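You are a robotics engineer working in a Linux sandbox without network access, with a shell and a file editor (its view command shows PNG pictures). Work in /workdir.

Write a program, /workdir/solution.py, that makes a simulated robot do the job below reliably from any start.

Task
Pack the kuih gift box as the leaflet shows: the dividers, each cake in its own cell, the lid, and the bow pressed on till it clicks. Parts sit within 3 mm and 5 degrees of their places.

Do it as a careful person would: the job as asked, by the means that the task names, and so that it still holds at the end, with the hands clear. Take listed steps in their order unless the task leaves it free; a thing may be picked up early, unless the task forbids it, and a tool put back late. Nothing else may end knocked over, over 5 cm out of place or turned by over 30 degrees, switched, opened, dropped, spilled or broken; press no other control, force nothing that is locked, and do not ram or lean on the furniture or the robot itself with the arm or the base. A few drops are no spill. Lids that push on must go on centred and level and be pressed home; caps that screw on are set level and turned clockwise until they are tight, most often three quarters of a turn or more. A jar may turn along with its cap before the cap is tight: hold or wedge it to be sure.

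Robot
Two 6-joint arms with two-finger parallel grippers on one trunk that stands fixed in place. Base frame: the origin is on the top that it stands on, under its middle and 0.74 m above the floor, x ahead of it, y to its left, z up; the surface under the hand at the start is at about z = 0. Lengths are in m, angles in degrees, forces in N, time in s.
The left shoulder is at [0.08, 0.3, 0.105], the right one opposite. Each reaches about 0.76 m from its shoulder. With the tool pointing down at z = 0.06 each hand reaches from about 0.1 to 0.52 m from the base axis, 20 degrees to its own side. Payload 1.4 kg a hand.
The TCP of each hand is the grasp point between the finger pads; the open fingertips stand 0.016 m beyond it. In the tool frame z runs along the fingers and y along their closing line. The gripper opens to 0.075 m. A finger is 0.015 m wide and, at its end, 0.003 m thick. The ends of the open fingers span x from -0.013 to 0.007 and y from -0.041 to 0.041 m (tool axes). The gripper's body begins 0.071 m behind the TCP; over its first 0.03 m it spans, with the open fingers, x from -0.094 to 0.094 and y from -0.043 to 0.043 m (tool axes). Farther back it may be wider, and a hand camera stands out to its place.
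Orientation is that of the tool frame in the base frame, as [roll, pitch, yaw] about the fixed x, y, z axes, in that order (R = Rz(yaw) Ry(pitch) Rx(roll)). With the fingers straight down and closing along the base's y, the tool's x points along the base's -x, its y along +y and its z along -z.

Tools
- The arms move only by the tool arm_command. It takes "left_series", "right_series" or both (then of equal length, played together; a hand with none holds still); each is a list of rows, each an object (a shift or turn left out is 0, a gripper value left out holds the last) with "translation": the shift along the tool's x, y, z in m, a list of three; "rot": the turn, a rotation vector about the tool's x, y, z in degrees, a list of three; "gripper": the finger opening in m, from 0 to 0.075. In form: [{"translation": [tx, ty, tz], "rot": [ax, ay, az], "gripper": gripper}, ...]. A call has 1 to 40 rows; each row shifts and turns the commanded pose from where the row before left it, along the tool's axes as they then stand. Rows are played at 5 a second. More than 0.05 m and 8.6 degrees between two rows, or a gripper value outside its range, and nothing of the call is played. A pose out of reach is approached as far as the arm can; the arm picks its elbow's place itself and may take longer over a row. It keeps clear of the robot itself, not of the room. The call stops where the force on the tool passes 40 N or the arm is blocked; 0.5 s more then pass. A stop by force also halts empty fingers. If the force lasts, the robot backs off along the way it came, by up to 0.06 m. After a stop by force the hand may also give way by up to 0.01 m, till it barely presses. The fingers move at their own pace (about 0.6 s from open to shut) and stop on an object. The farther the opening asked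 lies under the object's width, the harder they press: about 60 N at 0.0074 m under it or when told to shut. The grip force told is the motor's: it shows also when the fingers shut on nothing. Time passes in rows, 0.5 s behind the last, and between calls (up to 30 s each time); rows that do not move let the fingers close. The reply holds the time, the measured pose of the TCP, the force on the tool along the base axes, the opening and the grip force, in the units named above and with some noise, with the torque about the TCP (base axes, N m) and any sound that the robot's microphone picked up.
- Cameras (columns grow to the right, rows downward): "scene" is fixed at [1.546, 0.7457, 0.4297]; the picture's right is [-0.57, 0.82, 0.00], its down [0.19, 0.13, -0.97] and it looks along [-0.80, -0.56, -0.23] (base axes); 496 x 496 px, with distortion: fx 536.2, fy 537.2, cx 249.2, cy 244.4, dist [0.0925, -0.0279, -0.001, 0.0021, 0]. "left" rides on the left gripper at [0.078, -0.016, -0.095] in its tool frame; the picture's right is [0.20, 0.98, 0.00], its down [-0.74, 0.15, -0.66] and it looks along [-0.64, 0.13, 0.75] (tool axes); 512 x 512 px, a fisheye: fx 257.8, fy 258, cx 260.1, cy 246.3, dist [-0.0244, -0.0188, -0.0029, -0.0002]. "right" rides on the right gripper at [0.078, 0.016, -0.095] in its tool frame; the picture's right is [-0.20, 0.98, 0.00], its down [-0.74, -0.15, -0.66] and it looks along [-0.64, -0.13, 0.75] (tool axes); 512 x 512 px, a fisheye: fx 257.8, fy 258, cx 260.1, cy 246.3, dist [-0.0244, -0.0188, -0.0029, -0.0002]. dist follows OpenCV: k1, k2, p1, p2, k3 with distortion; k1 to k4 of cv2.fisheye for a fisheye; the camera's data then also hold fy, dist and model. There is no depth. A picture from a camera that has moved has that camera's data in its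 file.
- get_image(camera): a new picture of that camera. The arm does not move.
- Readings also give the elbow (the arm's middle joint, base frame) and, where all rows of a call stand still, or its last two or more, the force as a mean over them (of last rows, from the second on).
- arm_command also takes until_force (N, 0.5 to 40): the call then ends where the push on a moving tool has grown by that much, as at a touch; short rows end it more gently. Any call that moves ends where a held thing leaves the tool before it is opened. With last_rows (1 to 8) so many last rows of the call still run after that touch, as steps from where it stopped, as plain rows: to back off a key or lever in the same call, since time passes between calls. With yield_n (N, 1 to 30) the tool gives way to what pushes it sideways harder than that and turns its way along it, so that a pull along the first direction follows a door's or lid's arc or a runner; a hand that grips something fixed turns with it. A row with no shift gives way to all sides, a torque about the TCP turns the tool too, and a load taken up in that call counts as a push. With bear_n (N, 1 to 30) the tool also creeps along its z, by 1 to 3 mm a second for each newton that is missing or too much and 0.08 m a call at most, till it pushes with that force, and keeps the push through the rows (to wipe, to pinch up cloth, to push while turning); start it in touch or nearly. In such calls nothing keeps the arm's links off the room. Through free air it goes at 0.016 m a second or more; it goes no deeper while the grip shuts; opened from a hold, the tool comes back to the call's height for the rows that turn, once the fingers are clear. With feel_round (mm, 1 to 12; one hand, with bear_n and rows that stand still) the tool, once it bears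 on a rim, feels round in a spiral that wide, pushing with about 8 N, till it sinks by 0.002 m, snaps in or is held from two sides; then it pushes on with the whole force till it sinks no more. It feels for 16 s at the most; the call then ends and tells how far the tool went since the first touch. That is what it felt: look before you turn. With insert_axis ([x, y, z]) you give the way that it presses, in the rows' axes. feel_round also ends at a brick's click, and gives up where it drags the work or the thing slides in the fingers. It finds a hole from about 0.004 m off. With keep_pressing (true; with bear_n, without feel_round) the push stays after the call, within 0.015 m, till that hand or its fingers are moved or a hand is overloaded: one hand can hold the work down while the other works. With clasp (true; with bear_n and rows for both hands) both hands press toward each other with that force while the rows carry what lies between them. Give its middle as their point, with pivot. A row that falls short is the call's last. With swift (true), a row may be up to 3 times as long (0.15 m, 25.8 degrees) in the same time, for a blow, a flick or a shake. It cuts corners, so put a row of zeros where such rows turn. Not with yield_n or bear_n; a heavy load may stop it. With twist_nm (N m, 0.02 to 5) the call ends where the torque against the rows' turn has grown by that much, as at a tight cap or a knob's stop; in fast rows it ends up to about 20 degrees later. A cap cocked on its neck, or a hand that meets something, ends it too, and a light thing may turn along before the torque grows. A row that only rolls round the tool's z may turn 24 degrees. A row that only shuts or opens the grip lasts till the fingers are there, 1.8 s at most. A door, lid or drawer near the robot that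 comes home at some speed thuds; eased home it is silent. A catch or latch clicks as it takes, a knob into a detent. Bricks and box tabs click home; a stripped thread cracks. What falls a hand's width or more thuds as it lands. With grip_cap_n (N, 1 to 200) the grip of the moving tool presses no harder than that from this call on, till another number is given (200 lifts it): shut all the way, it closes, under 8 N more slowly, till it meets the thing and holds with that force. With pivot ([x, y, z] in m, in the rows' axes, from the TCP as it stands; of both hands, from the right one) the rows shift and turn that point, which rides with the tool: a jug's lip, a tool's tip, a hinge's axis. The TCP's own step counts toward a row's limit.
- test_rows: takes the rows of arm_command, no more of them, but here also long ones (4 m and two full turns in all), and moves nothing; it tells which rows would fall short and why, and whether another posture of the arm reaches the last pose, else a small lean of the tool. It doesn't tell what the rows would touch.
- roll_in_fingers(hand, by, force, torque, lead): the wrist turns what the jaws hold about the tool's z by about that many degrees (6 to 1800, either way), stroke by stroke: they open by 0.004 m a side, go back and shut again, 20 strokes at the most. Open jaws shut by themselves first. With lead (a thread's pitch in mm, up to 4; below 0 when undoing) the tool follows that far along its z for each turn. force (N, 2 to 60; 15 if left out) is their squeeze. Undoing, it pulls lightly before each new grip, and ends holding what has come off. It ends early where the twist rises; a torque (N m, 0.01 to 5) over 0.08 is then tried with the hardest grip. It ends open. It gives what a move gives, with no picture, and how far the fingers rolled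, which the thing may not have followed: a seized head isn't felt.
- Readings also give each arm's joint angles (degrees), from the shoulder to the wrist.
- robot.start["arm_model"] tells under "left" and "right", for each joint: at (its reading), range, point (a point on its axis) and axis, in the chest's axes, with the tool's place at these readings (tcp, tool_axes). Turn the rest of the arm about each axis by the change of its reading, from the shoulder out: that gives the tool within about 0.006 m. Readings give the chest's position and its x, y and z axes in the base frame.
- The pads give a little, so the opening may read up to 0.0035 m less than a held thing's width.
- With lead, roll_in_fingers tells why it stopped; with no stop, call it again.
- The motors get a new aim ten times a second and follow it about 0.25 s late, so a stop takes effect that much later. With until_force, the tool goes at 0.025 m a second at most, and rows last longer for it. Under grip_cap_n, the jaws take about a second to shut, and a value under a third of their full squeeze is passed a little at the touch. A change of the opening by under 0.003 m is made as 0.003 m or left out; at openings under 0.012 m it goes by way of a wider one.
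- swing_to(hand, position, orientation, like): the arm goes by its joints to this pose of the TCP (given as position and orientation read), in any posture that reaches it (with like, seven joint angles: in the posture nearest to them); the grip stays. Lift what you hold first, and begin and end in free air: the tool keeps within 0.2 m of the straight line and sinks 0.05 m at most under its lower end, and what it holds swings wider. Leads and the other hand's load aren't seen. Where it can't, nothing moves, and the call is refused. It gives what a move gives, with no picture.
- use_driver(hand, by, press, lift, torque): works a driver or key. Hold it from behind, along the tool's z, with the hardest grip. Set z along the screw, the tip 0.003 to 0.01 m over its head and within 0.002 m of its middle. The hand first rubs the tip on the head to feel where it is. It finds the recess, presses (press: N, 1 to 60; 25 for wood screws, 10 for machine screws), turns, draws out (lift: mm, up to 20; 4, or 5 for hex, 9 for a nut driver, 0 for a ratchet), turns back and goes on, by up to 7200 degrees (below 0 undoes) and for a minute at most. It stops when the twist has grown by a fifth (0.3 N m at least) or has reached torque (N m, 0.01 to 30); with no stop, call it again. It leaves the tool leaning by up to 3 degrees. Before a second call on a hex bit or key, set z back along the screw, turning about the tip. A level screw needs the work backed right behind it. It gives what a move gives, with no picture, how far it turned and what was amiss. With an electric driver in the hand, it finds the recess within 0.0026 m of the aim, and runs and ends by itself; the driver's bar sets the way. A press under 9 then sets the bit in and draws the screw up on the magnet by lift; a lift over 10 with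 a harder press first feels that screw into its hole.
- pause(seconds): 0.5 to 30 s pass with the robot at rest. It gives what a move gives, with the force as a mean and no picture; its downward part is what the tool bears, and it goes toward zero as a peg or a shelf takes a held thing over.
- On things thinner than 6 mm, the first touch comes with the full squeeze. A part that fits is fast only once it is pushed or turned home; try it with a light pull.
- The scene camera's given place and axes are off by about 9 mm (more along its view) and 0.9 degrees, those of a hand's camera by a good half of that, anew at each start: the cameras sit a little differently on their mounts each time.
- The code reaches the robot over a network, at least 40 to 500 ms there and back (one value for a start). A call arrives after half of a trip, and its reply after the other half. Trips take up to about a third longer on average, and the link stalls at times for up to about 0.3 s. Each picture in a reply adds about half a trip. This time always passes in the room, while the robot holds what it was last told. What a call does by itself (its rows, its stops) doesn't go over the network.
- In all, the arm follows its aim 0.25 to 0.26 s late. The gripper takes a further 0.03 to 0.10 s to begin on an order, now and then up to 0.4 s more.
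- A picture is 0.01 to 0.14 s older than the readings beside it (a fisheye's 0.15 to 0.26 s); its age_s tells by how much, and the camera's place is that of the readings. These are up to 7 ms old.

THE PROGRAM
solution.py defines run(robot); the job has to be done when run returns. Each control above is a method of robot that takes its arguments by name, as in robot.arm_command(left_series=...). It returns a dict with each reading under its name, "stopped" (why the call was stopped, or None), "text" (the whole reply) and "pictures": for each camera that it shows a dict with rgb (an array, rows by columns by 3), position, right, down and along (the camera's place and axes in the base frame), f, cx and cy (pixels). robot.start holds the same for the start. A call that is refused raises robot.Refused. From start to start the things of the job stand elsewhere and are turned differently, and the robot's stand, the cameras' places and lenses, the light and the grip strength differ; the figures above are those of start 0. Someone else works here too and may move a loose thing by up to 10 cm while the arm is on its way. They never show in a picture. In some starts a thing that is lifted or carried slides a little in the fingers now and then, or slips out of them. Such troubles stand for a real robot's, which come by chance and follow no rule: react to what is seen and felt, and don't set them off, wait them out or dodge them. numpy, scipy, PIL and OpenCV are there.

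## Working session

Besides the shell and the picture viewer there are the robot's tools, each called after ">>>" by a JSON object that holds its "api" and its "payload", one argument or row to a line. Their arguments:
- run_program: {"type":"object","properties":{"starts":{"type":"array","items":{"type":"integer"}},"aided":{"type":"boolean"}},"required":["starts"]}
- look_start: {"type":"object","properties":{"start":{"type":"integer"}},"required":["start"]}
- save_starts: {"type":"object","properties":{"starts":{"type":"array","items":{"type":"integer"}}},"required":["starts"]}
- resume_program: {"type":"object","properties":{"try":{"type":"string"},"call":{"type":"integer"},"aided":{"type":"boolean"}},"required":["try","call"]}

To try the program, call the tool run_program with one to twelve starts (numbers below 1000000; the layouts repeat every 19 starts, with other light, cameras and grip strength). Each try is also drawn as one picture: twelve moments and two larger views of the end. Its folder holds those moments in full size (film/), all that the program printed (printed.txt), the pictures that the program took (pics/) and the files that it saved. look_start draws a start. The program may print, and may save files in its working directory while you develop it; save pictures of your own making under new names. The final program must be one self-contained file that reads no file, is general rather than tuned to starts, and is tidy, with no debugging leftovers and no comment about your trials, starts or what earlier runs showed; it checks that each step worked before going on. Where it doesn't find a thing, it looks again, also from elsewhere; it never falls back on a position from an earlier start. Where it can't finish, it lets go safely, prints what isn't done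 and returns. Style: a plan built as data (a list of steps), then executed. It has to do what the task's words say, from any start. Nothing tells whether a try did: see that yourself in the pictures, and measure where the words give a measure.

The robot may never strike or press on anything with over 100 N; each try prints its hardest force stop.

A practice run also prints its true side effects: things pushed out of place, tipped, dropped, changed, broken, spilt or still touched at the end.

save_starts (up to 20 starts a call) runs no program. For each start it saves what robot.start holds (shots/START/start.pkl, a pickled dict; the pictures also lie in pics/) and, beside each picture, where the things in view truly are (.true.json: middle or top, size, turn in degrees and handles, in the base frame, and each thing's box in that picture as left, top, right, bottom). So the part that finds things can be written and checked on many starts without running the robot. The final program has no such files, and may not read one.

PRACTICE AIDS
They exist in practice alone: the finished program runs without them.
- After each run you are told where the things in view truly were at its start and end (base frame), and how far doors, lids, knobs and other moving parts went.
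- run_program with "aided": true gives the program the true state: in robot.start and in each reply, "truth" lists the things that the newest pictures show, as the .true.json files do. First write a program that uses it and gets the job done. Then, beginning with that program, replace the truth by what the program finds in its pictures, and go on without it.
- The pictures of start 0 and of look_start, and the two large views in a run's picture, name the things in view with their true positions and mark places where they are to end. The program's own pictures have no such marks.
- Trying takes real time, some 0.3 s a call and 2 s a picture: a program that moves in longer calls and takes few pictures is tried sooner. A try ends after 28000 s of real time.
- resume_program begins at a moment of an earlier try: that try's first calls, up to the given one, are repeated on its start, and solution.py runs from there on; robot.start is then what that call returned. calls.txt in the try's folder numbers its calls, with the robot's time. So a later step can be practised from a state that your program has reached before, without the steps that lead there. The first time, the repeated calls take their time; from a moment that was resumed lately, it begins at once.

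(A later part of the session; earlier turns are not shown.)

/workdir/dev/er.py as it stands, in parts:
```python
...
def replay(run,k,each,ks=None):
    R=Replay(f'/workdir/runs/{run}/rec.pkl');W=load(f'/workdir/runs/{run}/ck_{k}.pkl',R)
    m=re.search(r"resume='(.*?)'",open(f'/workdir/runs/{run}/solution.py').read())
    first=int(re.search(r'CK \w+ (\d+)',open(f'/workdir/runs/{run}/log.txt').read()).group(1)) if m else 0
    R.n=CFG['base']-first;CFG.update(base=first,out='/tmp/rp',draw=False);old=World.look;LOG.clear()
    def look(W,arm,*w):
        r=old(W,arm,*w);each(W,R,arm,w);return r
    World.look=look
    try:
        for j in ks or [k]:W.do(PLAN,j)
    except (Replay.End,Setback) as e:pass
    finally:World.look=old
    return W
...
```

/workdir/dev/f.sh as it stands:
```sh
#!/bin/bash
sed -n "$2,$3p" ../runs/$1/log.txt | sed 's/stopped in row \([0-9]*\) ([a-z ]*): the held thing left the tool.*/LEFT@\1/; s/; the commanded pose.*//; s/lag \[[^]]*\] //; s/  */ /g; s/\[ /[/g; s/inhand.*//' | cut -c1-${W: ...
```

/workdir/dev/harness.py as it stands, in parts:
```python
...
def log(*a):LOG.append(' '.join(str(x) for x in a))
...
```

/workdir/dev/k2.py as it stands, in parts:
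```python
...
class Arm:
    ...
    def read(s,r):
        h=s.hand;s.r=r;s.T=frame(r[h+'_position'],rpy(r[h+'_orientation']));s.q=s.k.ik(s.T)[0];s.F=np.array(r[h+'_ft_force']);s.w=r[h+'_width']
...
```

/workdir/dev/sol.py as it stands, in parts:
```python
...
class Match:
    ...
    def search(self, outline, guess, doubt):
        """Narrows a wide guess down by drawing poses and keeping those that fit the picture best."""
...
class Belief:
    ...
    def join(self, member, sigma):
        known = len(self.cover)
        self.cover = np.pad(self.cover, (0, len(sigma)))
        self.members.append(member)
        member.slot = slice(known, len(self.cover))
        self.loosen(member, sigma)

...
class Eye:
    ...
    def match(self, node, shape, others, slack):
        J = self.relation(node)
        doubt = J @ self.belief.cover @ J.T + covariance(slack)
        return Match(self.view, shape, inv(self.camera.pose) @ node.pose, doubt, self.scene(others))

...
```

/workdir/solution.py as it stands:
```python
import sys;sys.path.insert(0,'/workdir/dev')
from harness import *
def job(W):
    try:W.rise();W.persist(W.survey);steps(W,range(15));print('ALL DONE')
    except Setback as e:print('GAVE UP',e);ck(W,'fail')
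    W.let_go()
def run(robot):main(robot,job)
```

>>> {"api": "run_program", "payload": {
  "starts": [20,21,23,24,25,27],
  "aided": true
}}

```text
start 20: the program ran to its end; ended at 662 s after 382 calls; force stops 0; side effects: none; picture: runs/065_start20/film.png
truly, at the start (base frame, m): gift box middle [0.291, 0.213, 0.019], turned -133.0 degrees; yellow divider middle [0.416, 0.408, 0.017], turned -132.0 degrees; yellow divider middle [0.44, 0.386, 0.017], turned -132.0 degrees; white divider middle [0.464, 0.365, 0.017], turned -132.0 degrees; white divider middle [0.488, 0.344, 0.017], turned -132.0 degrees; yellow tapioca cake middle [0.199, -0.057, 0.018], turned -138.0 degrees; pink layer cake middle [0.196, 0.036, 0.018], turned -131.0 degrees; blue rice cake middle [0.154, -0.105, 0.018], turned -135.0 degrees; green rice cake middle [0.244, -0.009, 0.018], turned -128.0 degrees; red bean cake middle [0.106, -0.06, 0.017], turned -132.0 degrees; green rice cake middle [0.292, -0.054, 0.018], turned -136.0 degrees; blue rice cake middle [0.201, -0.15, 0.018], turned -129.0 degrees; pink layer cake middle [0.151, -0.012, 0.018], turned -133.0 degrees; yellow tapioca cake middle [0.247, -0.102, 0.018], turned -137.0 degrees; clear lid middle [0.626, 0.262, 0.016], turned -121.0 degrees; ribbon bow middle [0.404, 0.067, 0.018], turned -86.0 degrees
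truly, at the end (base frame, m): gift box middle [0.292, 0.214, 0.019], turned -133.0 degrees; yellow divider middle [0.271, 0.191, 0.017], turned 137.0 degrees; yellow divider middle [0.313, 0.236, 0.017], turned 137.0 degrees; white divider middle [0.27, 0.234, 0.017], turned -133.0 degrees; white divider middle [0.314, 0.193, 0.017], turned -133.0 degrees; yellow tapioca cake middle [0.205, 0.21, 0.02], turned -43.0 degrees; pink layer cake middle [0.25, 0.169, 0.02], turned -43.0 degrees; blue rice cake middle [0.295, 0.128, 0.02], turned -132.0 degrees; green rice cake middle [0.247, 0.255, 0.02], turned -133.0 degrees; red bean cake middle [0.292, 0.214, 0.019], turned -101.0 degrees; green rice cake middle [0.336, 0.173, 0.02], turned -133.0 degrees; blue rice cake middle [0.287, 0.299, 0.02], turned -42.0 degrees; pink layer cake middle [0.333, 0.258, 0.02], turned 47.0 degrees; yellow tapioca cake middle [0.378, 0.217, 0.02], turned -133.0 degrees; clear lid middle [0.293, 0.214, 0.042], turned -133.0 degrees; ribbon bow middle [0.293, 0.214, 0.061], turned -72.0 degrees
ALL DONE
SCORE 15 parts, worst bc 2.3 mm, bc 1 deg | 0.7 0.4 0.9 0.4 1.3 0.2 0.6 0.9 0.2 2.3 0.7 0.9 0.0 1.0 1.0
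real 695s cpu 57s looks 115 calls 381

start 21: the program ran to its end; ended at 437 s after 293 calls; force stops 0; side effects: kuih piece5 broken; picture: runs/065_start21/film.png
truly, at the start (base frame, m): gift box middle [0.315, -0.266, 0.019], turned -40.0 degrees; yellow divider middle [0.115, -0.179, 0.017], turned -11.0 degrees; yellow divider middle [0.121, -0.148, 0.017], turned -11.0 degrees; white divider middle [0.127, -0.117, 0.017], turned -11.0 degrees; white divider middle [0.133, -0.085, 0.017], turned -11.0 degrees; yellow tapioca cake middle [0.552, -0.418, 0.018], turned -82.0 degrees; pink layer cake middle [0.473, -0.369, 0.018], turned -75.0 degrees; blue rice cake middle [0.567, -0.482, 0.018], turned -79.0 degrees; green rice cake middle [0.537, -0.354, 0.018], turned -72.0 degrees; red bean cake middle [0.503, -0.497, 0.017], turned -76.0 degrees; green rice cake middle [0.601, -0.339, 0.018], turned -80.0 degrees; blue rice cake middle [0.632, -0.467, 0.018], turned -73.0 degrees; pink layer cake middle [0.488, -0.433, 0.018], turned -77.0 degrees; yellow tapioca cake middle [0.617, -0.403, 0.018], turned -81.0 degrees; clear lid middle [0.317, 0.087, 0.016], turned 71.0 degrees; ribbon bow middle [0.456, -0.083, 0.018], turned 63.0 degrees
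truly, at the end (base frame, m): gift box middle [0.316, -0.265, 0.019], turned -40.0 degrees; yellow divider middle [0.336, -0.242, 0.017], turned -40.0 degrees; yellow divider middle [0.297, -0.289, 0.017], turned -40.0 degrees; white divider middle [0.293, -0.246, 0.017], turned 51.0 degrees; white divider middle [0.34, -0.285, 0.017], turned -130.0 degrees; yellow tapioca cake middle [0.23, -0.275, 0.02], turned -39.0 degrees; pink layer cake middle [0.276, -0.313, 0.02], turned -40.0 degrees; blue rice cake middle [0.324, -0.351, 0.02], turned -129.0 degrees; green rice cake middle [0.268, -0.227, 0.02], turned -130.0 degrees; red bean cake middle [0.316, -0.265, 0.019], turned -8.0 degrees; green rice cake middle [0.364, -0.306, 0.02], turned -130.0 degrees; blue rice cake middle [0.632, -0.467, 0.018], turned -73.0 degrees; pink layer cake middle [0.488, -0.433, 0.018], turned -77.0 degrees; yellow tapioca cake middle [0.617, -0.403, 0.018], turned -81.0 degrees; clear lid middle [0.317, 0.087, 0.016], turned 71.0 degrees; ribbon bow middle [0.456, -0.083, 0.018], turned 63.0 degrees
Setback: the hand was stopped
Setback: the green cake does not sit right
Setback: the hand was stopped
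Setback: there is no way to take the green cake to its place
Setback: there is no way to take the green cake to its place
Setback: there is no way to take the green cake to its place
Setback: there is no way to take the green cake to its place
Setback: there is no way to take the green cake to its place
GAVE UP too many setbacks
SCORE 15 parts, worst cl 353.0 mm, yc 41 deg | 0.5 0.9 0.7 0.7 2.5 259.7 1.5 243.6 0.5 329.6 1.8 2.2 0.0 353.0 233.6
real 481s cpu 56s looks 89 calls 292

start 23: the program ran to its end; ended at 951 s after 587 calls; force stops 0; side effects: none; picture: runs/065_start23/film.png
truly, at the start (base frame, m): gift box middle [0.51, 0.034, 0.019], turned -16.0 degrees; yellow divider middle [0.769, 0.122, 0.017], turned 162.0 degrees; yellow divider middle [0.759, 0.092, 0.017], turned 162.0 degrees; white divider middle [0.75, 0.061, 0.017], turned 162.0 degrees; white divider middle [0.74, 0.031, 0.017], turned 162.0 degrees; yellow tapioca cake middle [0.218, 0.068, 0.018], turned 175.0 degrees; pink layer cake middle [0.284, 0.134, 0.018], turned -178.0 degrees; blue rice cake middle [0.152, 0.067, 0.018], turned 178.0 degrees; green rice cake middle [0.284, 0.068, 0.018], turned -175.0 degrees; red bean cake middle [0.152, 0.133, 0.017], turned -179.0 degrees; green rice cake middle [0.285, 0.002, 0.018], turned 177.0 degrees; blue rice cake middle [0.153, 0.001, 0.018], turned -176.0 degrees; pink layer cake middle [0.218, 0.134, 0.018], turned -180.0 degrees; yellow tapioca cake middle [0.219, 0.002, 0.018], turned 176.0 degrees; clear lid middle [0.793, -0.146, 0.016], turned -80.0 degrees; ribbon bow middle [0.292, -0.202, 0.018], turned 3.0 degrees
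truly, at the end (base frame, m): gift box middle [0.448, 0.051, 0.019], turned 2.0 degrees; yellow divider middle [0.449, 0.02, 0.017], turned -178.0 degrees; yellow divider middle [0.447, 0.081, 0.017], turned -178.0 degrees; white divider middle [0.478, 0.051, 0.017], turned 92.0 degrees; white divider middle [0.417, 0.05, 0.017], turned 92.0 degrees; yellow tapioca cake middle [0.507, 0.114, 0.02], turned -89.0 degrees; pink layer cake middle [0.446, 0.113, 0.02], turned 91.0 degrees; blue rice cake middle [0.386, 0.11, 0.02], turned -89.0 degrees; green rice cake middle [0.507, 0.053, 0.02], turned -89.0 degrees; red bean cake middle [0.447, 0.051, 0.019], turned 178.0 degrees; green rice cake middle [0.386, 0.05, 0.02], turned -88.0 degrees; blue rice cake middle [0.51, -0.009, 0.02], turned 92.0 degrees; pink layer cake middle [0.45, -0.011, 0.02], turned -178.0 degrees; yellow tapioca cake middle [0.387, -0.012, 0.02], turned 92.0 degrees; clear lid middle [0.446, 0.05, 0.042], turned -88.0 degrees; ribbon bow middle [0.446, 0.05, 0.061], turned -1.0 degrees
Setback: the arm was stopped on its way
Setback: the bow is caught on its way down
Setback: the bow is caught on its way down
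Setback: the bow is caught on its way down
ALL DONE
SCORE 15 parts, worst cl 2.2 mm, yc 1 deg | 0.5 0.5 1.2 0.5 0.2 2.2 1.0 1.0 1.1 1.6 2.0 1.5 1.0 2.2 2.2
real 996s cpu 122s looks 156 calls 586

start 24: the program ran to its end; ended at 774 s after 472 calls; force stops 0; side effects: none; picture: runs/065_start24/film.png
truly, at the start (base frame, m): gift box middle [0.453, 0.124, 0.019], turned 80.0 degrees; yellow divider middle [0.716, 0.062, 0.017], turned 167.0 degrees; yellow divider middle [0.708, 0.031, 0.017], turned 167.0 degrees; white divider middle [0.701, 0.0, 0.017], turned 167.0 degrees; white divider middle [0.693, -0.032, 0.017], turned 167.0 degrees; yellow tapioca cake middle [0.177, 0.004, 0.018], turned 174.0 degrees; pink layer cake middle [0.245, 0.068, 0.018], turned -179.0 degrees; blue rice cake middle [0.111, 0.005, 0.018], turned 177.0 degrees; green rice cake middle [0.243, 0.002, 0.018], turned -176.0 degrees; red bean cake middle [0.113, 0.071, 0.017], turned 180.0 degrees; green rice cake middle [0.241, -0.064, 0.018], turned 176.0 degrees; blue rice cake middle [0.109, -0.061, 0.018], turned -177.0 degrees; pink layer cake middle [0.179, 0.07, 0.018], turned 179.0 degrees; yellow tapioca cake middle [0.175, -0.062, 0.018], turned 175.0 degrees; clear lid middle [0.705, -0.203, 0.016], turned 168.0 degrees; ribbon bow middle [0.242, -0.168, 0.018], turned 123.0 degrees
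truly, at the end (base frame, m): gift box middle [0.413, 0.194, 0.019], turned 110.0 degrees; yellow divider middle [0.403, 0.222, 0.017], turned -160.0 degrees; yellow divider middle [0.424, 0.165, 0.017], turned -160.0 degrees; white divider middle [0.385, 0.183, 0.017], turned 110.0 degrees; white divider middle [0.442, 0.204, 0.017], turned 110.0 degrees; yellow tapioca cake middle [0.376, 0.117, 0.02], turned -160.0 degrees; pink layer cake middle [0.392, 0.252, 0.02], turned -160.0 degrees; blue rice cake middle [0.335, 0.231, 0.02], turned 20.0 degrees; green rice cake middle [0.355, 0.173, 0.02], turned -71.0 degrees; red bean cake middle [0.413, 0.193, 0.019], turned -105.0 degrees; green rice cake middle [0.469, 0.213, 0.02], turned -71.0 degrees; blue rice cake middle [0.491, 0.157, 0.02], turned 20.0 degrees; pink layer cake middle [0.433, 0.137, 0.02], turned -160.0 degrees; yellow tapioca cake middle [0.45, 0.271, 0.02], turned -70.0 degrees; clear lid middle [0.413, 0.195, 0.042], turned -160.0 degrees; ribbon bow middle [0.413, 0.195, 0.061], turned 159.0 degrees
Setback: the bow is caught on its way down
ALL DONE
SCORE 15 parts, worst gc 2.3 mm, gc 1 deg | 0.8 0.7 0.9 0.5 1.3 1.3 0.7 0.9 0.6 0.6 0.7 2.3 1.0 1.0 1.0
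real 794s cpu 77s looks 136 calls 471

start 25: the program ran to its end; ended at 1036 s after 532 calls; force stops 0; side effects: none; picture: runs/065_start25/film.png
truly, at the start (base frame, m): gift box middle [0.563, -0.124, 0.019], turned -177.0 degrees; yellow divider middle [0.692, 0.124, 0.017], turned 172.0 degrees; yellow divider middle [0.688, 0.093, 0.017], turned 172.0 degrees; white divider middle [0.683, 0.061, 0.017], turned 172.0 degrees; white divider middle [0.678, 0.029, 0.017], turned 172.0 degrees; yellow tapioca cake middle [0.261, 0.004, 0.018], turned 160.0 degrees; pink layer cake middle [0.341, 0.051, 0.018], turned 167.0 degrees; blue rice cake middle [0.197, 0.021, 0.018], turned 163.0 degrees; green rice cake middle [0.324, -0.013, 0.018], turned 170.0 degrees; red bean cake middle [0.214, 0.085, 0.017], turned 166.0 degrees; green rice cake middle [0.307, -0.077, 0.018], turned 162.0 degrees; blue rice cake middle [0.18, -0.043, 0.018], turned 169.0 degrees; pink layer cake middle [0.278, 0.068, 0.018], turned 165.0 degrees; yellow tapioca cake middle [0.244, -0.06, 0.018], turned 161.0 degrees; clear lid middle [0.818, -0.207, 0.016], turned -146.0 degrees; ribbon bow middle [0.4, -0.191, 0.018], turned -79.0 degrees
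truly, at the end (base frame, m): gift box middle [0.474, 0.071, 0.019], turned 179.0 degrees; yellow divider middle [0.474, 0.04, 0.017], turned 179.0 degrees; yellow divider middle [0.475, 0.101, 0.017], turned 179.0 degrees; white divider middle [0.444, 0.071, 0.017], turned 89.0 degrees; white divider middle [0.505, 0.07, 0.017], turned 89.0 degrees; yellow tapioca cake middle [0.537, 0.13, 0.02], turned 179.0 degrees; pink layer cake middle [0.475, 0.131, 0.02], turned 89.0 degrees; blue rice cake middle [0.534, 0.009, 0.02], turned 89.0 degrees; green rice cake middle [0.413, 0.072, 0.02], turned 178.0 degrees; red bean cake middle [0.474, 0.071, 0.019], turned 130.0 degrees; green rice cake middle [0.535, 0.069, 0.02], turned 178.0 degrees; blue rice cake middle [0.414, 0.133, 0.02], turned -92.0 degrees; pink layer cake middle [0.473, 0.011, 0.02], turned 179.0 degrees; yellow tapioca cake middle [0.412, 0.011, 0.02], turned 89.0 degrees; clear lid middle [0.475, 0.072, 0.042], turned -91.0 degrees; ribbon bow middle [0.475, 0.072, 0.061], turned -59.0 degrees
Setback: the yellow divider is not seen
Setback: the yellow divider is not where it was
Setback: the white divider is caught on its way down
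ALL DONE
SCORE 15 parts, worst cl 1.4 mm, bc 1 deg | 0.7 0.7 0.7 0.7 1.3 0.1 1.0 1.0 0.1 0.1 0.1 0.9 0.0 1.4 1.4
real 1040s cpu 157s looks 163 calls 531

start 27: the program ran to its end; ended at 586 s after 369 calls; force stops 0; side effects: none; picture: runs/065_start27/film.png
truly, at the start (base frame, m): gift box middle [0.319, 0.327, 0.019], turned -128.0 degrees; yellow divider middle [0.487, 0.551, 0.017], turned -147.0 degrees; yellow divider middle [0.504, 0.525, 0.017], turned -147.0 degrees; white divider middle [0.522, 0.498, 0.017], turned -147.0 degrees; white divider middle [0.539, 0.471, 0.017], turned -147.0 degrees; yellow tapioca cake middle [0.238, 0.041, 0.018], turned -146.0 degrees; pink layer cake middle [0.249, 0.134, 0.018], turned -139.0 degrees; blue rice cake middle [0.187, 0.0, 0.018], turned -143.0 degrees; green rice cake middle [0.29, 0.083, 0.018], turned -136.0 degrees; red bean cake middle [0.146, 0.052, 0.017], turned -140.0 degrees; green rice cake middle [0.331, 0.031, 0.018], turned -144.0 degrees; blue rice cake middle [0.228, -0.051, 0.018], turned -137.0 degrees; pink layer cake middle [0.197, 0.093, 0.018], turned -141.0 degrees; yellow tapioca cake middle [0.28, -0.01, 0.018], turned -145.0 degrees; clear lid middle [0.577, 0.257, 0.016], turned -51.0 degrees; ribbon bow middle [0.404, 0.173, 0.018], turned -172.0 degrees
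truly, at the end (base frame, m): gift box middle [0.32, 0.328, 0.019], turned -128.0 degrees; yellow divider middle [0.344, 0.309, 0.017], turned -128.0 degrees; yellow divider middle [0.296, 0.346, 0.017], turned -128.0 degrees; white divider middle [0.302, 0.303, 0.017], turned 142.0 degrees; white divider middle [0.339, 0.351, 0.017], turned 142.0 degrees; yellow tapioca cake middle [0.33, 0.243, 0.02], turned -128.0 degrees; pink layer cake middle [0.368, 0.291, 0.02], turned -128.0 degrees; blue rice cake middle [0.405, 0.338, 0.02], turned -128.0 degrees; green rice cake middle [0.282, 0.281, 0.02], turned -38.0 degrees; red bean cake middle [0.321, 0.328, 0.019], turned -68.0 degrees; green rice cake middle [0.356, 0.375, 0.02], turned -38.0 degrees; blue rice cake middle [0.234, 0.316, 0.02], turned -128.0 degrees; pink layer cake middle [0.272, 0.365, 0.02], turned -128.0 degrees; yellow tapioca cake middle [0.309, 0.412, 0.02], turned -38.0 degrees; clear lid middle [0.321, 0.328, 0.042], turned -38.0 degrees; ribbon bow middle [0.321, 0.328, 0.061], turned -144.0 degrees
ALL DONE
SCORE 15 parts, worst gc 1.9 mm, yd 0 deg | 0.2 0.8 1.2 1.1 0.8 1.7 0.6 0.6 0.8 1.5 1.2 1.9 1.0 1.0 1.0
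real 630s cpu 58s looks 115 calls 368
```

```bash
cd /workdir/dev; grep -n "SETBACK\|CK " ../runs/065_start21/log.txt | cut -c1-70 | tr '\n' ';'; echo; grep -n "g[0-9]\+\.[0-9]" ../runs/065_start21/log.txt | awk -F' g' '{split($NF,a," "); if (a[1]>5 && a[1]<30) print}' | cut -c1-130 | head
```

```text
23:CK 0 22;54:CK 1 46;81:CK 2 70;110:CK 3 96;135:CK 4 118;147:SETBACK the hand was stopped;178:CK 5 155;203:CK 6 177;225:CK 7 196;248:CK 8 216;274:CK 9 239;303:SETBACK the green cake does not sit right;318:SETBACK the hand was stopped;326:SETBACK there is no way to take the green cake to its place;333:SETBACK there is no way to take the green cake to its place;339:SETBACK there is no way to take the green cake to its place;346:SETBACK there is no way to take the green cake to its place;352:SETBACK there is no way to take the green cake to its place;353:SETBACK too many setbacks;354:CK fail 291;
316:  276 t408 r 5 p [ 366.2 -296.8   26.9] lag [ 2.2 -0.1  2.2] F [ 0.3 -0.3 -0.1] w24.0 g8.9  
```

```bash
cd /workdir/dev; ./f.sh 065_start21 135 156; echo ...; ./f.sh 065_start21 274 333
```

```text
CK 4 118
STAND 11 None 0s
WAY yellow cake right 1.7 tilt 20 at [3.9 -0. 21.5]
 119 t185 r 10 p [546.3 -415. 79.7] F [-0.2 0. -0.2] w49.9 g0.0 miss [0.7 -1.6 -0.2] 0.5
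look 42 right yc:100/210/3821/104 
 121 t187 r 7 p [552.7 -414. 43.3] F [-1.6 -0.4 1.7] w49.9 g0.0 miss [-0.8 -0.9 3. ] 0.5
look 43 right yc:99/242/5709/104 
 123 t189 r 4 p [554.6 -411.9 28.2] F [2.7 -1.5 1.6] w49.9 g0.2 miss [-0.5 -0.3 2.8] 0.4
 124 t190 r 3 p [554.5 -412.2 26. ] F [-5.3 0.9 -0.8] w49.9 g0.0 miss [-0.7 -0.5 0.5] 0.2
 125 t191 r 2 p [554.7 -412. 26. ] F [-2.8 0.6 -0.5] w38.1 g0.1 
 126 t193 r 5 p [555.5 -411.9 25.8] F [1.9 -0.7 0.9] w29.4 g1.5 
 127 t197 r 8 p [555.3 -410.8 73.3] F [1.8 -1.3 0.8] w25.0 g0.0 LEFT@8
SETBACK the hand was stopped
 128 t198 r 4 p [555.3 -410.8 73.3] F [2. -0.7 0.7] w25.0 g0.0 
 129 t200 l 9 p [256.5 336.8 320.2] F [-0.7 0.9 -1.8] w15.0 g0.1 miss [1.7 -1.4 -3. ] 0.9
 130 t203 r 9 p [498. -399.5 118.6] F [4.2 -1.5 1.4] w25.0 g0.0 miss [0.4 0.7 -0.5] 0.5
look 44 right yc:97/174/2340/104 
WAY yellow cake right 1.7 tilt 20 at [3.9 -0. 21.5]
 132 t205 l 7 p [236.9 387.8 321.6] F [0.2 -1.8 -3.4] w15.0 g0.0 miss [-1.8 -0.5 -1.4] 0.3
 133 t208 r 9 p [546.6 -410.6 79. ] F [-6.4 2.2 -1.8] w49.9 g0.1 miss [0.6 1. -0.9] 0.3
look 45 right yc:99/240/3824/104 
 135 t210 r 7 p [553.6 -411.7 40.8] F [-3.6 0.9 -0.8] w49.9 g0.0 miss [0.1 1.2 0.5] 0.3
...
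CK 9 239
WAY green cake right 1.4 tilt 28 at [4.6 -0. 21.6]
 240 t359 r 14 p [590.9 -334.6 80.3] F [-6.9 1.3 -1.9] w49.9 g0.1 miss [1.2 -0. 2.2] 0.4
look 75 right gc:83/334/3830/114 
 242 t362 r 7 p [600.8 -333.2 40.5] F [1.8 -0.9 0.4] w49.9 g0.0 miss [-0.2 0.7 0.4] 0.2
look 76 right gc:97/304/5999/116 
 244 t364 r 4 p [603.2 -330. 27.2] F [-0.6 -0.2 1.5] w49.9 g0.0 miss [0.7 2. 1.8] 0.4
 245 t365 r 3 p [602.1 -330.8 26.3] F [-1.1 -0.1 -0.1] w49.9 g0.1 miss [-0.6 -0.4 0.9] 0.2
 246 t366 r 3 p [602.3 -331.3 24. ] F [-2.2 0.3 0. ] w49.9 g0.1 miss [-0.3 0.6 -1.4] 0.1
 247 t367 r 2 p [602.7 -331.6 24. ] F [-4.4 0.7 -0.6] w38.1 g0.0 
 248 t369 r 5 p [602.8 -331.7 23.3] F [2.2 0. 1.1] w27.8 g3.2 
 249 t371 r 7 p [601.1 -331.7 69.5] F [-3.8 0.2 -1.5] w27.8 g3.1 miss [-1.6 -0.2 -3.9] 0.7
look 77 right gc:91/206/4770/113 
 251 t375 r 14 p [363. -295.7 76.9] F [4. 0.5 0.6] w27.8 g3.1 miss [-1.8 1.1 1.4] 0.2
look 78 right gc:79/218/4862/115 box:83/810/14850/128 
 253 t377 r 2 p [364.7 -295.4 65.3] F [0.4 -0.3 1.6] w27.8 g3.2 miss [-0.7 0.2 -0.5] 0.2
look 79 right gc:77/212/4883/117 box:77/830/13586/138 
 255 t379 r 7 p [366.1 -297.3 29.1] F [-0.2 0.8 0.5] w27.8 g2.9 miss [0.6 -0.9 -0.8] 0.3
 256 t380 r 3 p [367.1 -297.6 27.9] F [-0.4 0.5 2.1] w27.8 g3.2 miss [1.6 -1.1 0.9] 0.2
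 257 t382 r 3 p [366.9 -297.3 28.1] F [1.2 -0.1 0.9] w27.8 g3.7 miss [1.5 0.1 1.1] 0.4
 258 t383 r 3 p [366.8 -296.9 27.8] F [-1.6 -0.8 1.4] w27.8 g3.6 miss [1.4 -0.3 0.8] 0.5
 259 t384 r 3 p [366.8 -296.8 27.8] F [-2.1 -0.1 1.1] w27.8 g2.9 miss [1.3 -0.7 0.8] 0.3
 260 t385 r 3 p [366.7 -296.8 27.8] F [-1.4 -0.6 1.1] w27.8 g3.2 miss [1.3 0.3 0.8] 0.3
 261 t386 r 2 p [366.6 -296.8 27.7] F [-0.2 -0.2 0.7] w39.7 g0.0 
 262 t388 r 8 p [363.5 -296. 75.6] F [-0.6 -0.7 -1.7] w39.7 g0.1 miss [-3.1 0.8 -2.1] 0.8
look 80 right gc:98/198/2395/111 box:79/925/15121/132 
 264 t392 r 12 p [375.6 -315.1 117. ] F [-3.4 0.8 -1.7] w39.7 g0.1 miss [-2. -1.1 -2.6] 0.5
look 81 right gc:100/176/2075/111 
SITS green cake False [-2.3 -0.2 0. ] 0.0 -0.1
SETBACK the green cake does not sit right
 266 t395 r 10 p [360.4 -312.7 123.6] F [2.6 0.2 0.5] w39.7 g0.0 miss [0.6 0.3 -0.4] 0.3
look 82 right gc:100/170/1904/111 
SITS green cake False [-2.3 -0.2 0. ] 0.0 -0.1
WAY green cake right 1.6 tilt 12 at [3.2 -0. 21.1]
 268 t397 r 4 p [364.3 -293.8 82.8] F [3.8 -0.8 1.4] w39.7 g0.1 miss [2.3 0.3 0.3] 0.2
look 83 right gc:98/196/2476/111 
 270 t400 r 7 p [365.1 -295.9 41.9] F [-0.1 1.2 0.6] w39.7 g0.0 miss [-1.1 -0.1 -0.2] 0.3
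look 84 right gc:62/216/3221/111 
 272 t402 r 4 p [365. -297.5 25.1] F [0.4 0.1 0.8] w39.7 g0.1 miss [-1.7 -0.4 -2.1] 0.6
 273 t403 r 3 p [365.9 -297.5 26.3] F [0.3 -0.4 -1.7] w39.7 g0.0 miss [-0.8 0.4 -0.9] 0.4
 274 t404 r 3 p [365.9 -297.1 26.5] F [0.5 -0.6 -1.1] w39.7 g0.1 miss [-0.8 -0. -0.7] 0.3
 275 t405 r 2 p [366. -297.1 26.5] F [0.4 -0.2 -0.6] w39.7 g0.1 
 276 t408 r 5 p [366.2 -296.8 26.9] F [0.3 -0.3 -0.1] w24.0 g8.9 
 277 t409 r 8 p [366. -296.3 26.9] F [-0.3 -0.8 -0.3] w24.0 g0.1 LEFT@1
SETBACK the hand was stopped
 278 t410 r 4 p [366. -296.3 27. ] F [0.1 -0.1 0. ] w24.0 g0.1 
 279 t412 r 8 p [365. -296.1 76.2] F [-0.2 -0.6 -1.9] w24.0 g0.0 miss [-1.1 0.4 -0.7] 0.1
 280 t414 r 8 p [352.9 -311.2 118.8] F [0.3 0.6 -1.5] w24.0 g0.0 miss [-1.2 0.1 -0.7] 0.4
look 85 right gc:59/276/2636/89 
WAY green cake None
STAND 6 None 1s
WAY green cake None
SETBACK there is no way to take the green cake to its place
 282 t418 l 7 p [255.8 338.9 320.1] F [-0.6 0.8 -3.5] w15.0 g0.0 miss [1. 0.3 -3. ] 0.5
 283 t419 r 3 p [353. -309.6 134.5] F [-0.7 0.4 -1. ] w24.0 g0.1 miss [-0.8 -0.6 -0.6] 0.1
look 86 right gc:62/256/2226/89 
WAY green cake None
STAND 6 None 1s
WAY green cake None
SETBACK there is no way to take the green cake to its place
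```

```bash
cd /workdir/dev; grep -l "grip_cap" ../runs/*/solution.py | tr '\n' ' ' | sed 's#../runs/##g; s#/solution.py##g'; echo; cat > grips.py <<'E'
import glob,re,sys
rows=[]
for f in sorted(glob.glob('../runs/0*/log.txt')):
    if int(f.split('/')[2][:3])<int(sys.argv[1]):continue
    L=open(f).read().split('\n');kind=None;prev=None;out=[]
    for i,l in enumerate(L):
        if l.startswith('WAY'):kind=l.split()[1]+l.split()[2]
        m=re.match(r'\s+\d+ t(\d+) ([lr]) (\d+) .* w([\d.]+) g([\d.]+)',l)
        if not m:continue
        if m[3]=='5' and 'miss' not in l and kind and 'cake' in kind:
            nxt=[re.search(r' w([\d.]+) g([\d.]+)',x) for x in L[i+1:i+3]];nxt=[x for x in nxt if x][0]
            out.append('%s%s %s>%s/%s%s'%(kind[0],m[2],prev,m[4],m[5],'' if abs(float(nxt[1])-float(m[4]))<.3 else '>%s/%s'%(nxt[1],nxt[2])))
        prev=m[4]
    if out:print(f.split('/')[2],' | '.join(out))
E
python3 grips.py 40
```

```text
027_start2 029_start2 030_start2 031_start0 032_start0 033_start0 034_start0 035_start0 036_start0 037_start0 038_start0 039_start0 040_start0 041_start0 042_start0 043_start0 044_start0 045_start0 046_start0 047_start0 048_start0 049_start0 050_start0 051_start0 052_start0 
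053_start1 yl 38.0>28.5/2.0 | pl 38.6>29.2/1.8 | br 38.0>28.5/2.4>28.8/2.8 | rl 40.0>31.5/1.2 | gl 37.5>26.9/4.4 | gl 38.0>28.5/1.8 | bl 37.5>27.4/3.3 | pl 38.4>27.4/3.2 | yl 38.4>29.0/1.9
058_start0 yr 37.8>29.1/1.3
064_start0 yr 37.8>28.5/2.6 | pr 38.4>28.8/2.0 | pr 37.1>24.0/6.4 | br 38.1>28.8/4.1>28.5/2.0 | rr 39.4>29.1/3.2 | gr 38.1>28.5/1.5 | gr 37.8>28.2/2.9 | bl 38.1>28.5/2.4 | pl 38.4>28.8/1.8 | yl 37.8>26.9/4.3
064_start10 yl 37.8>28.4/2.0 | pl 38.2>29.6/1.8>25.6/5.5 | bl 38.6>26.4/4.2 | rl 39.4>29.0/2.8 | gl 38.0>28.4/2.1 | gl 37.6>28.0/2.3 | bl 38.0>28.6/1.5 | pl 37.6>29.4/2.7 | yl 38.4>28.8/1.7
064_start11 yl 38.1>29.4/1.4 | pl 38.4>28.8/2.0 | bl 37.8>28.5/2.4 | rl 39.3>29.4/3.3 | gl 38.4>28.8/2.6 | gl 37.8>28.5/2.0 | bl 38.4>28.8/2.4 | pl 38.1>28.8/2.6 | yl 37.8>27.6/4.2
064_start16 yr 38.1>28.6/1.9 | pr 37.5>26.9/4.3 | br 38.1>29.4/1.8 | rr 39.5>29.1/3.4 | gr 38.1>28.8/2.0 | gr 37.8>27.2/3.9 | br 38.1>28.6/2.1 | pr 37.8>29.4/2.1 | yr 38.4>31.9/2.2
064_start3 yl 37.7>29.2/1.8 | pl 38.5>31.8/1.7>22.9/0.1 | pl 38.1>29.2/2.2 | bl 38.5>31.8/2.5 | rl 40.0>29.6/3.6 | gl 37.7>29.2/1.7 | gl 38.5>28.9/2.2 | br 38.1>31.4/2.5 | bl 37.0>30.3/2.3>22.9/0.0 | bl 38.1>27.8/3.9 | pl 37.7>25.2/13.2>25.9/6.2 | yl 37.7>26.3/5.9
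064_start7 yl 38.1>28.7/2.7 | pl 37.8>29.4/1.8 | bl 38.1>29.0/1.5 | rl 39.9>29.7/3.5 | gl 37.8>31.1/2.2>27.6/3.8 | gl 37.4>31.8/1.1 | bl 37.8>29.4/1.8 | pl 38.5>29.4/2.2>29.0/1.7 | yl 38.1>29.0/1.8
065_start20 yl 38.1>28.6/2.3 | pl 37.5>28.4/2.9 | br 37.8>29.4/1.5 | rl 40.2>30.0/3.3 | gl 38.1>27.3/4.0>27.0/4.5 | gl 38.1>29.4/2.1 | bl 38.6>28.9/1.6 | pl 38.1>31.3/2.4>27.3/4.5 | yl 38.1>28.9/2.2
065_start21 yr 38.1>29.4/1.5>25.0/0.0 | yr 38.1>29.4/1.4 | pr 38.4>28.8/2.2 | br 37.8>31.0/1.4>24.6/3.7 | rr 39.7>30.4/3.0 | gr 38.4>28.8/2.1 | gr 38.1>27.8/3.2 | gr 39.7>24.0/8.9
065_start23 yl 38.0>28.7/2.3 | pl 37.7>27.5/3.6 | bl 38.6>29.0/1.8 | rl 40.0>29.6/2.4 | gl 37.7>27.3/2.8 | gl 38.3>29.0/1.6 | br 38.0>31.3/2.0 | pr 37.7>28.4/2.6 | yr 38.3>29.0/1.7
065_start24 yl 38.0>28.6/2.0 | pl 38.6>29.1/1.4 | bl 38.2>28.9/2.4 | rl 39.6>29.4/3.0 | gl 38.4>27.4/3.2 | gl 38.4>28.9/1.6 | bl 38.0>31.5/3.0 | pl 38.5>29.0/1.7 | yl 38.0>29.3/1.9
065_start25 yr 38.0>28.5/2.2 | pr 38.5>29.0/1.7 | br 38.0>28.8/2.0 | rl 40.3>30.7/1.9 | gl 37.7>27.5/3.0 | gl 38.5>29.0/2.3 | bl 38.0>29.5/1.5 | pl 38.5>29.0/1.3 | yl 38.0>28.5/2.5
065_start27 yl 38.0>29.2/1.8 | pl 38.4>28.8/2.1 | bl 38.0>28.8/2.4 | rl 39.6>29.2/2.4 | gl 38.4>28.8/2.1 | gl 38.0>27.2/4.0 | bl 38.4>28.8/2.5 | pl 38.0>27.6/3.4 | yl 37.6>31.2/1.6>27.6/4.0
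```

```bash
cd /workdir/runs; for r in 026_start2 027_start2 028_start2 029_start2 030_start2; do echo "== $r"; grep -n "grip" $r/solution.py | cut -c1-170 | head -8; cut -c1-150 $r/printed.txt | head -24; done 2>/dev/null | head -120
```

```text
== 026_start2
Setback: the arm was stopped on its way
Setback: the hand was stopped
Setback: the green cake is not seen
Setback: the green cake is not seen
Setback: the green cake is not seen
Setback: the green cake is not seen
Setback: the green cake is not seen
Setback: the green cake is not seen
Setback('too many setbacks')
sol.Setback: too many setbacks

real 212s cpu 24s looks 77 calls 251
== 027_start2
7:        W.go(W.use(arm), arm.joints_for(raised(thing.pose @ grasp, *PICK_LIFTS[-1])), grip=hold.width + hold.spare)
14:            r=arm.send(arm.aim[None].repeat(2,0),grip=shut*MM,grip_cap_n=c)
21:        arm.grip(hold.width+hold.spare);W.back_off(arm)
yellow cake 0 2:31.3/1.4 2:31.3/2.3 2.5:31.3/2.6 3:31.3/1.9 3.5:31.5/2.5 4:31.5/2.8 4.5:27.8/3.5 5:27.8/3.3 4:27.8/3.7 3:27.8/3.5 2:27.8/3.5 z20:27.8/
pink cake 26 2:29.3/1.8 4.5:25.0/7.3! 4.5:25.0/7.1 4.5:25.0/7.7 z20:25.0/7.4 z40:25.0/7.4 z20:25.0/7.6 z0:25.0/7.8 z-3:25.0/7.4
blue cake 26 4.5:27.1/4.4 4.5:27.1/4.5 4.5:27.1/3.9 z20:27.1/4.4 z40:27.1/5.3 z20:27.1/4.0 z0:27.3/4.9 z-3:27.1/4.2
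red cake 0 2:29.0/4.3 2:29.0/3.7 2.5:29.0/3.6 3:29.0/3.4 3.5:29.0/3.5 4:29.0/3.8 4.5:29.0/3.8 5:29.0/3.8 4:29.0/3.3 3:29.0/3.1 2:29.0/3.9 z20:29.0/3.3
green cake 27 4:28.3/15.3 4:27.4/16.3! 4:27.4/3.6 z20:27.4/3.9 z40:27.4/3.7 z20:27.4/3.8 z0:27.4/4.0 z-3:27.4/3.7
real 152s cpu 6s looks 51 calls 226
== 028_start2
Setback: the red cake is not seen
Setback: the hand was stopped
Setback: the blue cake is not where it was
Setback: the blue cake does not sit right
Setback: the grip on the blue cake is amiss
Setback: the grip on the lid is amiss
ALL DONE
real 760s cpu 79s looks 128 calls 417
== 029_start2
8:        W.go(W.use(arm), arm.joints_for(raised(thing.pose @ grasp, *PICK_LIFTS[-1])), grip=hold.width + hold.spare)
10:        W.go(W.use(arm), arm.joints_for(raised(thing.pose @ grasp, *PICK_LIFTS[-1])), grip=hold.width + hold.spare)
18:                r=arm.send(arm.aim[None],grip=c[0]*MM,grip_cap_n=c[1]) if c else arm.send(arm.aim[None])
21:            arm.grip(.046)
fast30.5 yellow cake
   29.3/3.3 29.0/2.1 29.0/1.8 29.0/2.1 29.0/1.8
   29.1/2.5 29.3/3.8 29.3/2.8 29.3/3.4 29.1/2.6
   30.4/2.4 30.4/1.1 30.3/0.8 30.3/0.9 30.3/0.8
   30.4/1.1 30.4/1.3 30.4/1.5 30.6/1.6 30.6/1.6
   30.7/1.1 30.7/1.1 30.7/1.7 30.7/0.8 30.7/1.2
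cap30.5 pink cake
   31.0/2.2 31.0/0.0 31.0/0.2 31.0/0.1 25.8/2.9 25.8/2.1
   29.8/0.1 29.8/0.0 29.8/0.1 29.8/0.1 26.1/2.3 26.1/2.5
   30.1/0.1 30.1/0.1 30.1/0.0 30.1/0.1 26.4/1.5 26.4/2.3
   30.4/0.0 30.4/0.1 30.4/0.0 30.4/0.1 26.7/1.8 26.7/2.2
   29.7/0.1 29.7/0.0 29.7/0.1 29.7/0.1 26.1/1.9 26.1/2.0
shut2 blue cake
   29.4/2.1 29.5/2.0 26.2/21.2 24.1/6.3 24.1/7.4 24.1/7.5
   25.2/5.5 25.0/4.5 25.0/4.4 25.0/4.8 25.0/4.6 25.0/3.8
   24.6/5.5 24.6/5.9 24.6/6.0 24.6/5.8 24.6/6.2 24.6/5.9
   27.0/2.0 27.0/2.0 23.4/9.3 21.5/6.5 21.9/8.8 21.9/7.7
   25.3/2.9 25.5/4.0 25.3/2.8 20.8/17.6 20.7/6.8 20.7/6.6
shut4 green cake
   29.5/3.7 29.3/2.8 29.3/2.7
   28.2/3.0 28.2/2.6 28.2/3.0
   28.1/2.9 28.1/3.6 28.1/3.2
   30.4/2.5 30.4/2.8 26.1/6.2
   28.1/2.8 28.1/3.3 28.1/3.2
== 030_start2
7:        W.go(W.use(arm), arm.joints_for(raised(thing.pose @ grasp, *PICK_LIFTS[-1])), grip=hold.width + hold.spare)
9:        W.go(W.use(arm), arm.joints_for(raised(thing.pose @ grasp, *PICK_LIFTS[-1])), grip=hold.width + hold.spare)
16:            note(arm.send(arm.aim[None].repeat(3,0),grip=0,grip_cap_n=cap))
17:            note(arm.send(arm.aim[None].repeat(3,0),grip_cap_n=2.5))
20:            arm.grip(hold.width+hold.spare)
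4 yel 25.0/7.3 22.5/7.0 22.3/6.7 | 23.6/3.5 23.6/3.2 23.6/3.8 | 23.6/3.7 23.6/3.7 23.6/3.9 | 22.1/7.0 20.8/6.4 20.7/6.1 | 22.5/2.8 22.5/2.6 22.5/2.4 |
5 pin 27.4/3.8 27.4/4.1 27.4/3.9 | 27.0/4.7 27.0/4.5 27.0/4.9 | 26.7/5.7 26.7/5.7 26.7/5.2 | 25.6/7.6 25.6/7.3 25.6/7.2 | 26.4/5.0 26.4/5.5 26.4/6.0 |
3 blu 28.3/2.5 28.3/2.8 28.3/3.2 | 31.8/2.1 31.8/2.0 28.1/3.0 | 28.8/2.4 28.6/2.6 28.6/2.3 | 28.5/2.9 28.5/2.2 28.3/2.6 | 29.1/2.1 29.1/2.1 29.1/2.2 |
4 red 29.0/4.9 29.0/5.6 29.0/5.0 | 29.0/4.9 29.0/5.4 29.0/4.7 | 28.3/4.6 28.5/5.3 28.5/5.1 | 29.4/3.7 29.4/4.5 29.4/4.5 | 28.6/5.2 28.6/5.1 28.6/4.8 |
5 gre 27.0/4.9 27.0/5.0 27.0/5.0 | 26.0/7.5 21.5/6.7 20.6/6.6 | 19.9/9.1 20.3/7.5 20.3/7.2 | 19.9/7.8 20.3/7.6 20.3/6.6 | 19.9/8.1 19.9/6.9 19.9/7.0 |
3 gre 29.5/3.2 29.5/2.9 29.3/2.4 | 29.0/2.1 29.0/2.4 29.0/2.1 | 26.0/7.3 23.8/6.8 23.8/7.4 | 26.6/2.1 26.6/1.7 26.6/1.5 | 26.1/2.6 26.1/2.2 26.1/2.2 |
4 blu 28.3/3.1 28.3/2.7 28.3/2.3 | 27.8/3.3 23.7/8.3 24.3/6.3 | 26.1/3.1 26.1/2.6 26.1/2.6 | 26.0/3.0 26.0/2.7 26.0/3.1 | 25.8/3.1 25.8/3.0 25.8/4.0 |
5 pin 27.1/4.3 27.1/4.8 27.1/4.8 | 26.8/4.9 26.8/4.8 26.8/5.3 | 26.6/5.9 26.6/5.6 26.6/5.6 | 25.6/8.1 21.5/12.2 20.6/0.5 | 22.6/3.9 22.6/3.7 22.6/3.9 
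3.5 yel 28.5/2.9 28.5/2.2 28.5/2.5 | 25.8/7.8 22.3/3.5 21.9/6.6 | 23.8/3.0 23.8/3.5 23.8/2.6 | 22.1/6.2 22.2/5.7 22.2/6.8 | 22.3/5.9 22.3/5.0 22.3/5.8
real 506s cpu 12s looks 59 calls 418
```

```bash
cd /workdir/runs; cat 029_start2/solution.py; ls 029_start2 | grep -v "^L"; grep -n "grip" 028_start2/log.txt | head -3; grep -h "cake\|w2[0-9]\|w3[01]" 028_start2/log.txt | grep -v "^look" | sed 's/ p \[.*\] w/ w/' | cut -c1-60 | head -30 | tr '\n' ';'
```

```text
import sys;sys.path.insert(0,'/workdir/dev')
from harness import *
def job(W):
    P={'fast30.5':[(30.5,200)]+[None]*4,'cap30.5':[(30.5,4.5)]+[None]*3+[(27.4,4.5),None],'shut2':[(0,2),None,(0,3.5),(0,4.5),None,None],'shut4':[(0,4),None,None],'cap31':[(31,3),None,(0,4.5),None,None]}
    for step,name in zip(PLAN[4:7]+PLAN[8:9]+PLAN[4:5],P):
        way=W.way(step);thing=way.thing;hold=HOLDS[thing.kind];grasp=way.grasp;arm=way.arm
        W.packed[Step(0,'x',0)]=thing
        W.go(W.use(arm), arm.joints_for(raised(thing.pose @ grasp, *PICK_LIFTS[-1])), grip=hold.width + hold.spare)
        W.look(arm, thing)
        W.go(W.use(arm), arm.joints_for(raised(thing.pose @ grasp, *PICK_LIFTS[-1])), grip=hold.width + hold.spare)
        W.shift_tool(arm, raised(thing.pose @ grasp, *PICK_LIFTS[1]))
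        W.confirm(arm, thing)
        arm.settle(thing.pose @ grasp, MM * (1 + arm.strain(arm.q)))
        print(name,thing.kind)
        for rep in range(5):
            out=[]
            for c in P[name]:
                r=arm.send(arm.aim[None],grip=c[0]*MM,grip_cap_n=c[1]) if c else arm.send(arm.aim[None])
                out.append('%.1f/%.1f%s'%(arm.opening*1e3,arm.squeeze,'!' if r else ''))
            print('  ',' '.join(out))
            arm.grip(.046)
        W.back_off(arm)
def run(robot):main(robot,job,resume='021_start2/ck_4.pkl')
calls.txt
ck_end.pkl
film
film.png
log.txt
pics
printed.txt
rec.pkl
solution.py
336:SETBACK the grip on the blue cake is amiss
412:SETBACK the grip on the lid is amiss
  7 t16 l 9 w30.0 g0.1   miss [-1.4 -0.3 -0.1] 0.6;  16 t36 r 8 w30.0 g0.1   miss [ 0.1 -1.8 -0.4] 0.4;WAY yellow cake right 1.7 tilt 20 at [ 3.9 -0.  21.5];  128 t213 r 2 w27.1 g3.9  ;  129 t215 r 7 w27.1 g4.9   miss [-1.5  0.9 -4.3] 0.7;  131 t220 r 20 w27.1 g4.7   miss [-0.2  1.   1.1] 0.5;  133 t223 r 2 w27.1 g4.5   miss [0.2 0.2 0.1] 0.5;  135 t226 r 7 w27.1 g4.9   miss [-0.   0.2 -0. ] 0.2;  136 t227 r 3 w27.1 g4.0   miss [-0.2  0.3 -0.7] 0.4;  137 t228 r 1 w27.1 g5.2   miss [-0.2  0.4  1.1] 0.1;SITS yellow cake True [ 0.2 -0.3  0.1] 0.0 -0.1;WAY pink cake right 1.0 tilt 12 at [ 3.2 -0.  21.1];  149 t246 r 2 w27.3 g4.0  ;  150 t248 r 8 w27.4 g4.4   miss [-0.9 -0.3 -2.4] 0.7;  152 t252 r 13 w27.4 g3.4   miss [ 0.5  0.2 -0.1] 0.3;  154 t254 r 2 w27.4 g4.5   miss [ 0.4 -0.1 -1. ] 0.1;  156 t257 r 7 w27.4 g4.4   miss [ 0.4 -0.5  0.1] 0.1;  157 t258 r 3 w27.4 g4.4   miss [ 0.6  0.1 -0.3] 0.5;  158 t260 r 3 w27.4 g4.2   miss [0.2 0.6 0.4] 0.2;  159 t260 r 1 w27.4 g4.6   miss [-0.4 -0.4  1. ] 0.1;SITS pink cake True [ 1.1 -0.5  0.2] 0.1 0.2;WAY blue cake right 1.9 tilt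 28 at [ 4.6 -0.  21.6];  168 t275 r 2 w27.0 g4.6 stopped in row 2 (right hand): the;  169 t277 r 7 w27.0 g4.9   miss [-1.3 -0.7 -1.9] 0.4;  172 t283 r 16 w27.0 g4.8   miss [ 0.7  0.2 -0.1] 0.2;  174 t286 r 2 w27.0 g5.0   miss [-0.1 -0.7 -0.2] 0.5;  176 t289 r 7 w27.0 g4.8   miss [-1.5 -0.1 -1. ] 0.2;  177 t291 r 3 w27.0 g4.8   miss [-1.   0.4 -1.4] 0.1;  178 t292 r 3 w27.0 g5.4   miss [-1.8  0.1 -1.5] 0.4;  179 t293 r 3 w27.0 g5.2   miss [-0.1 -0.3  0.1] 0.2;
```

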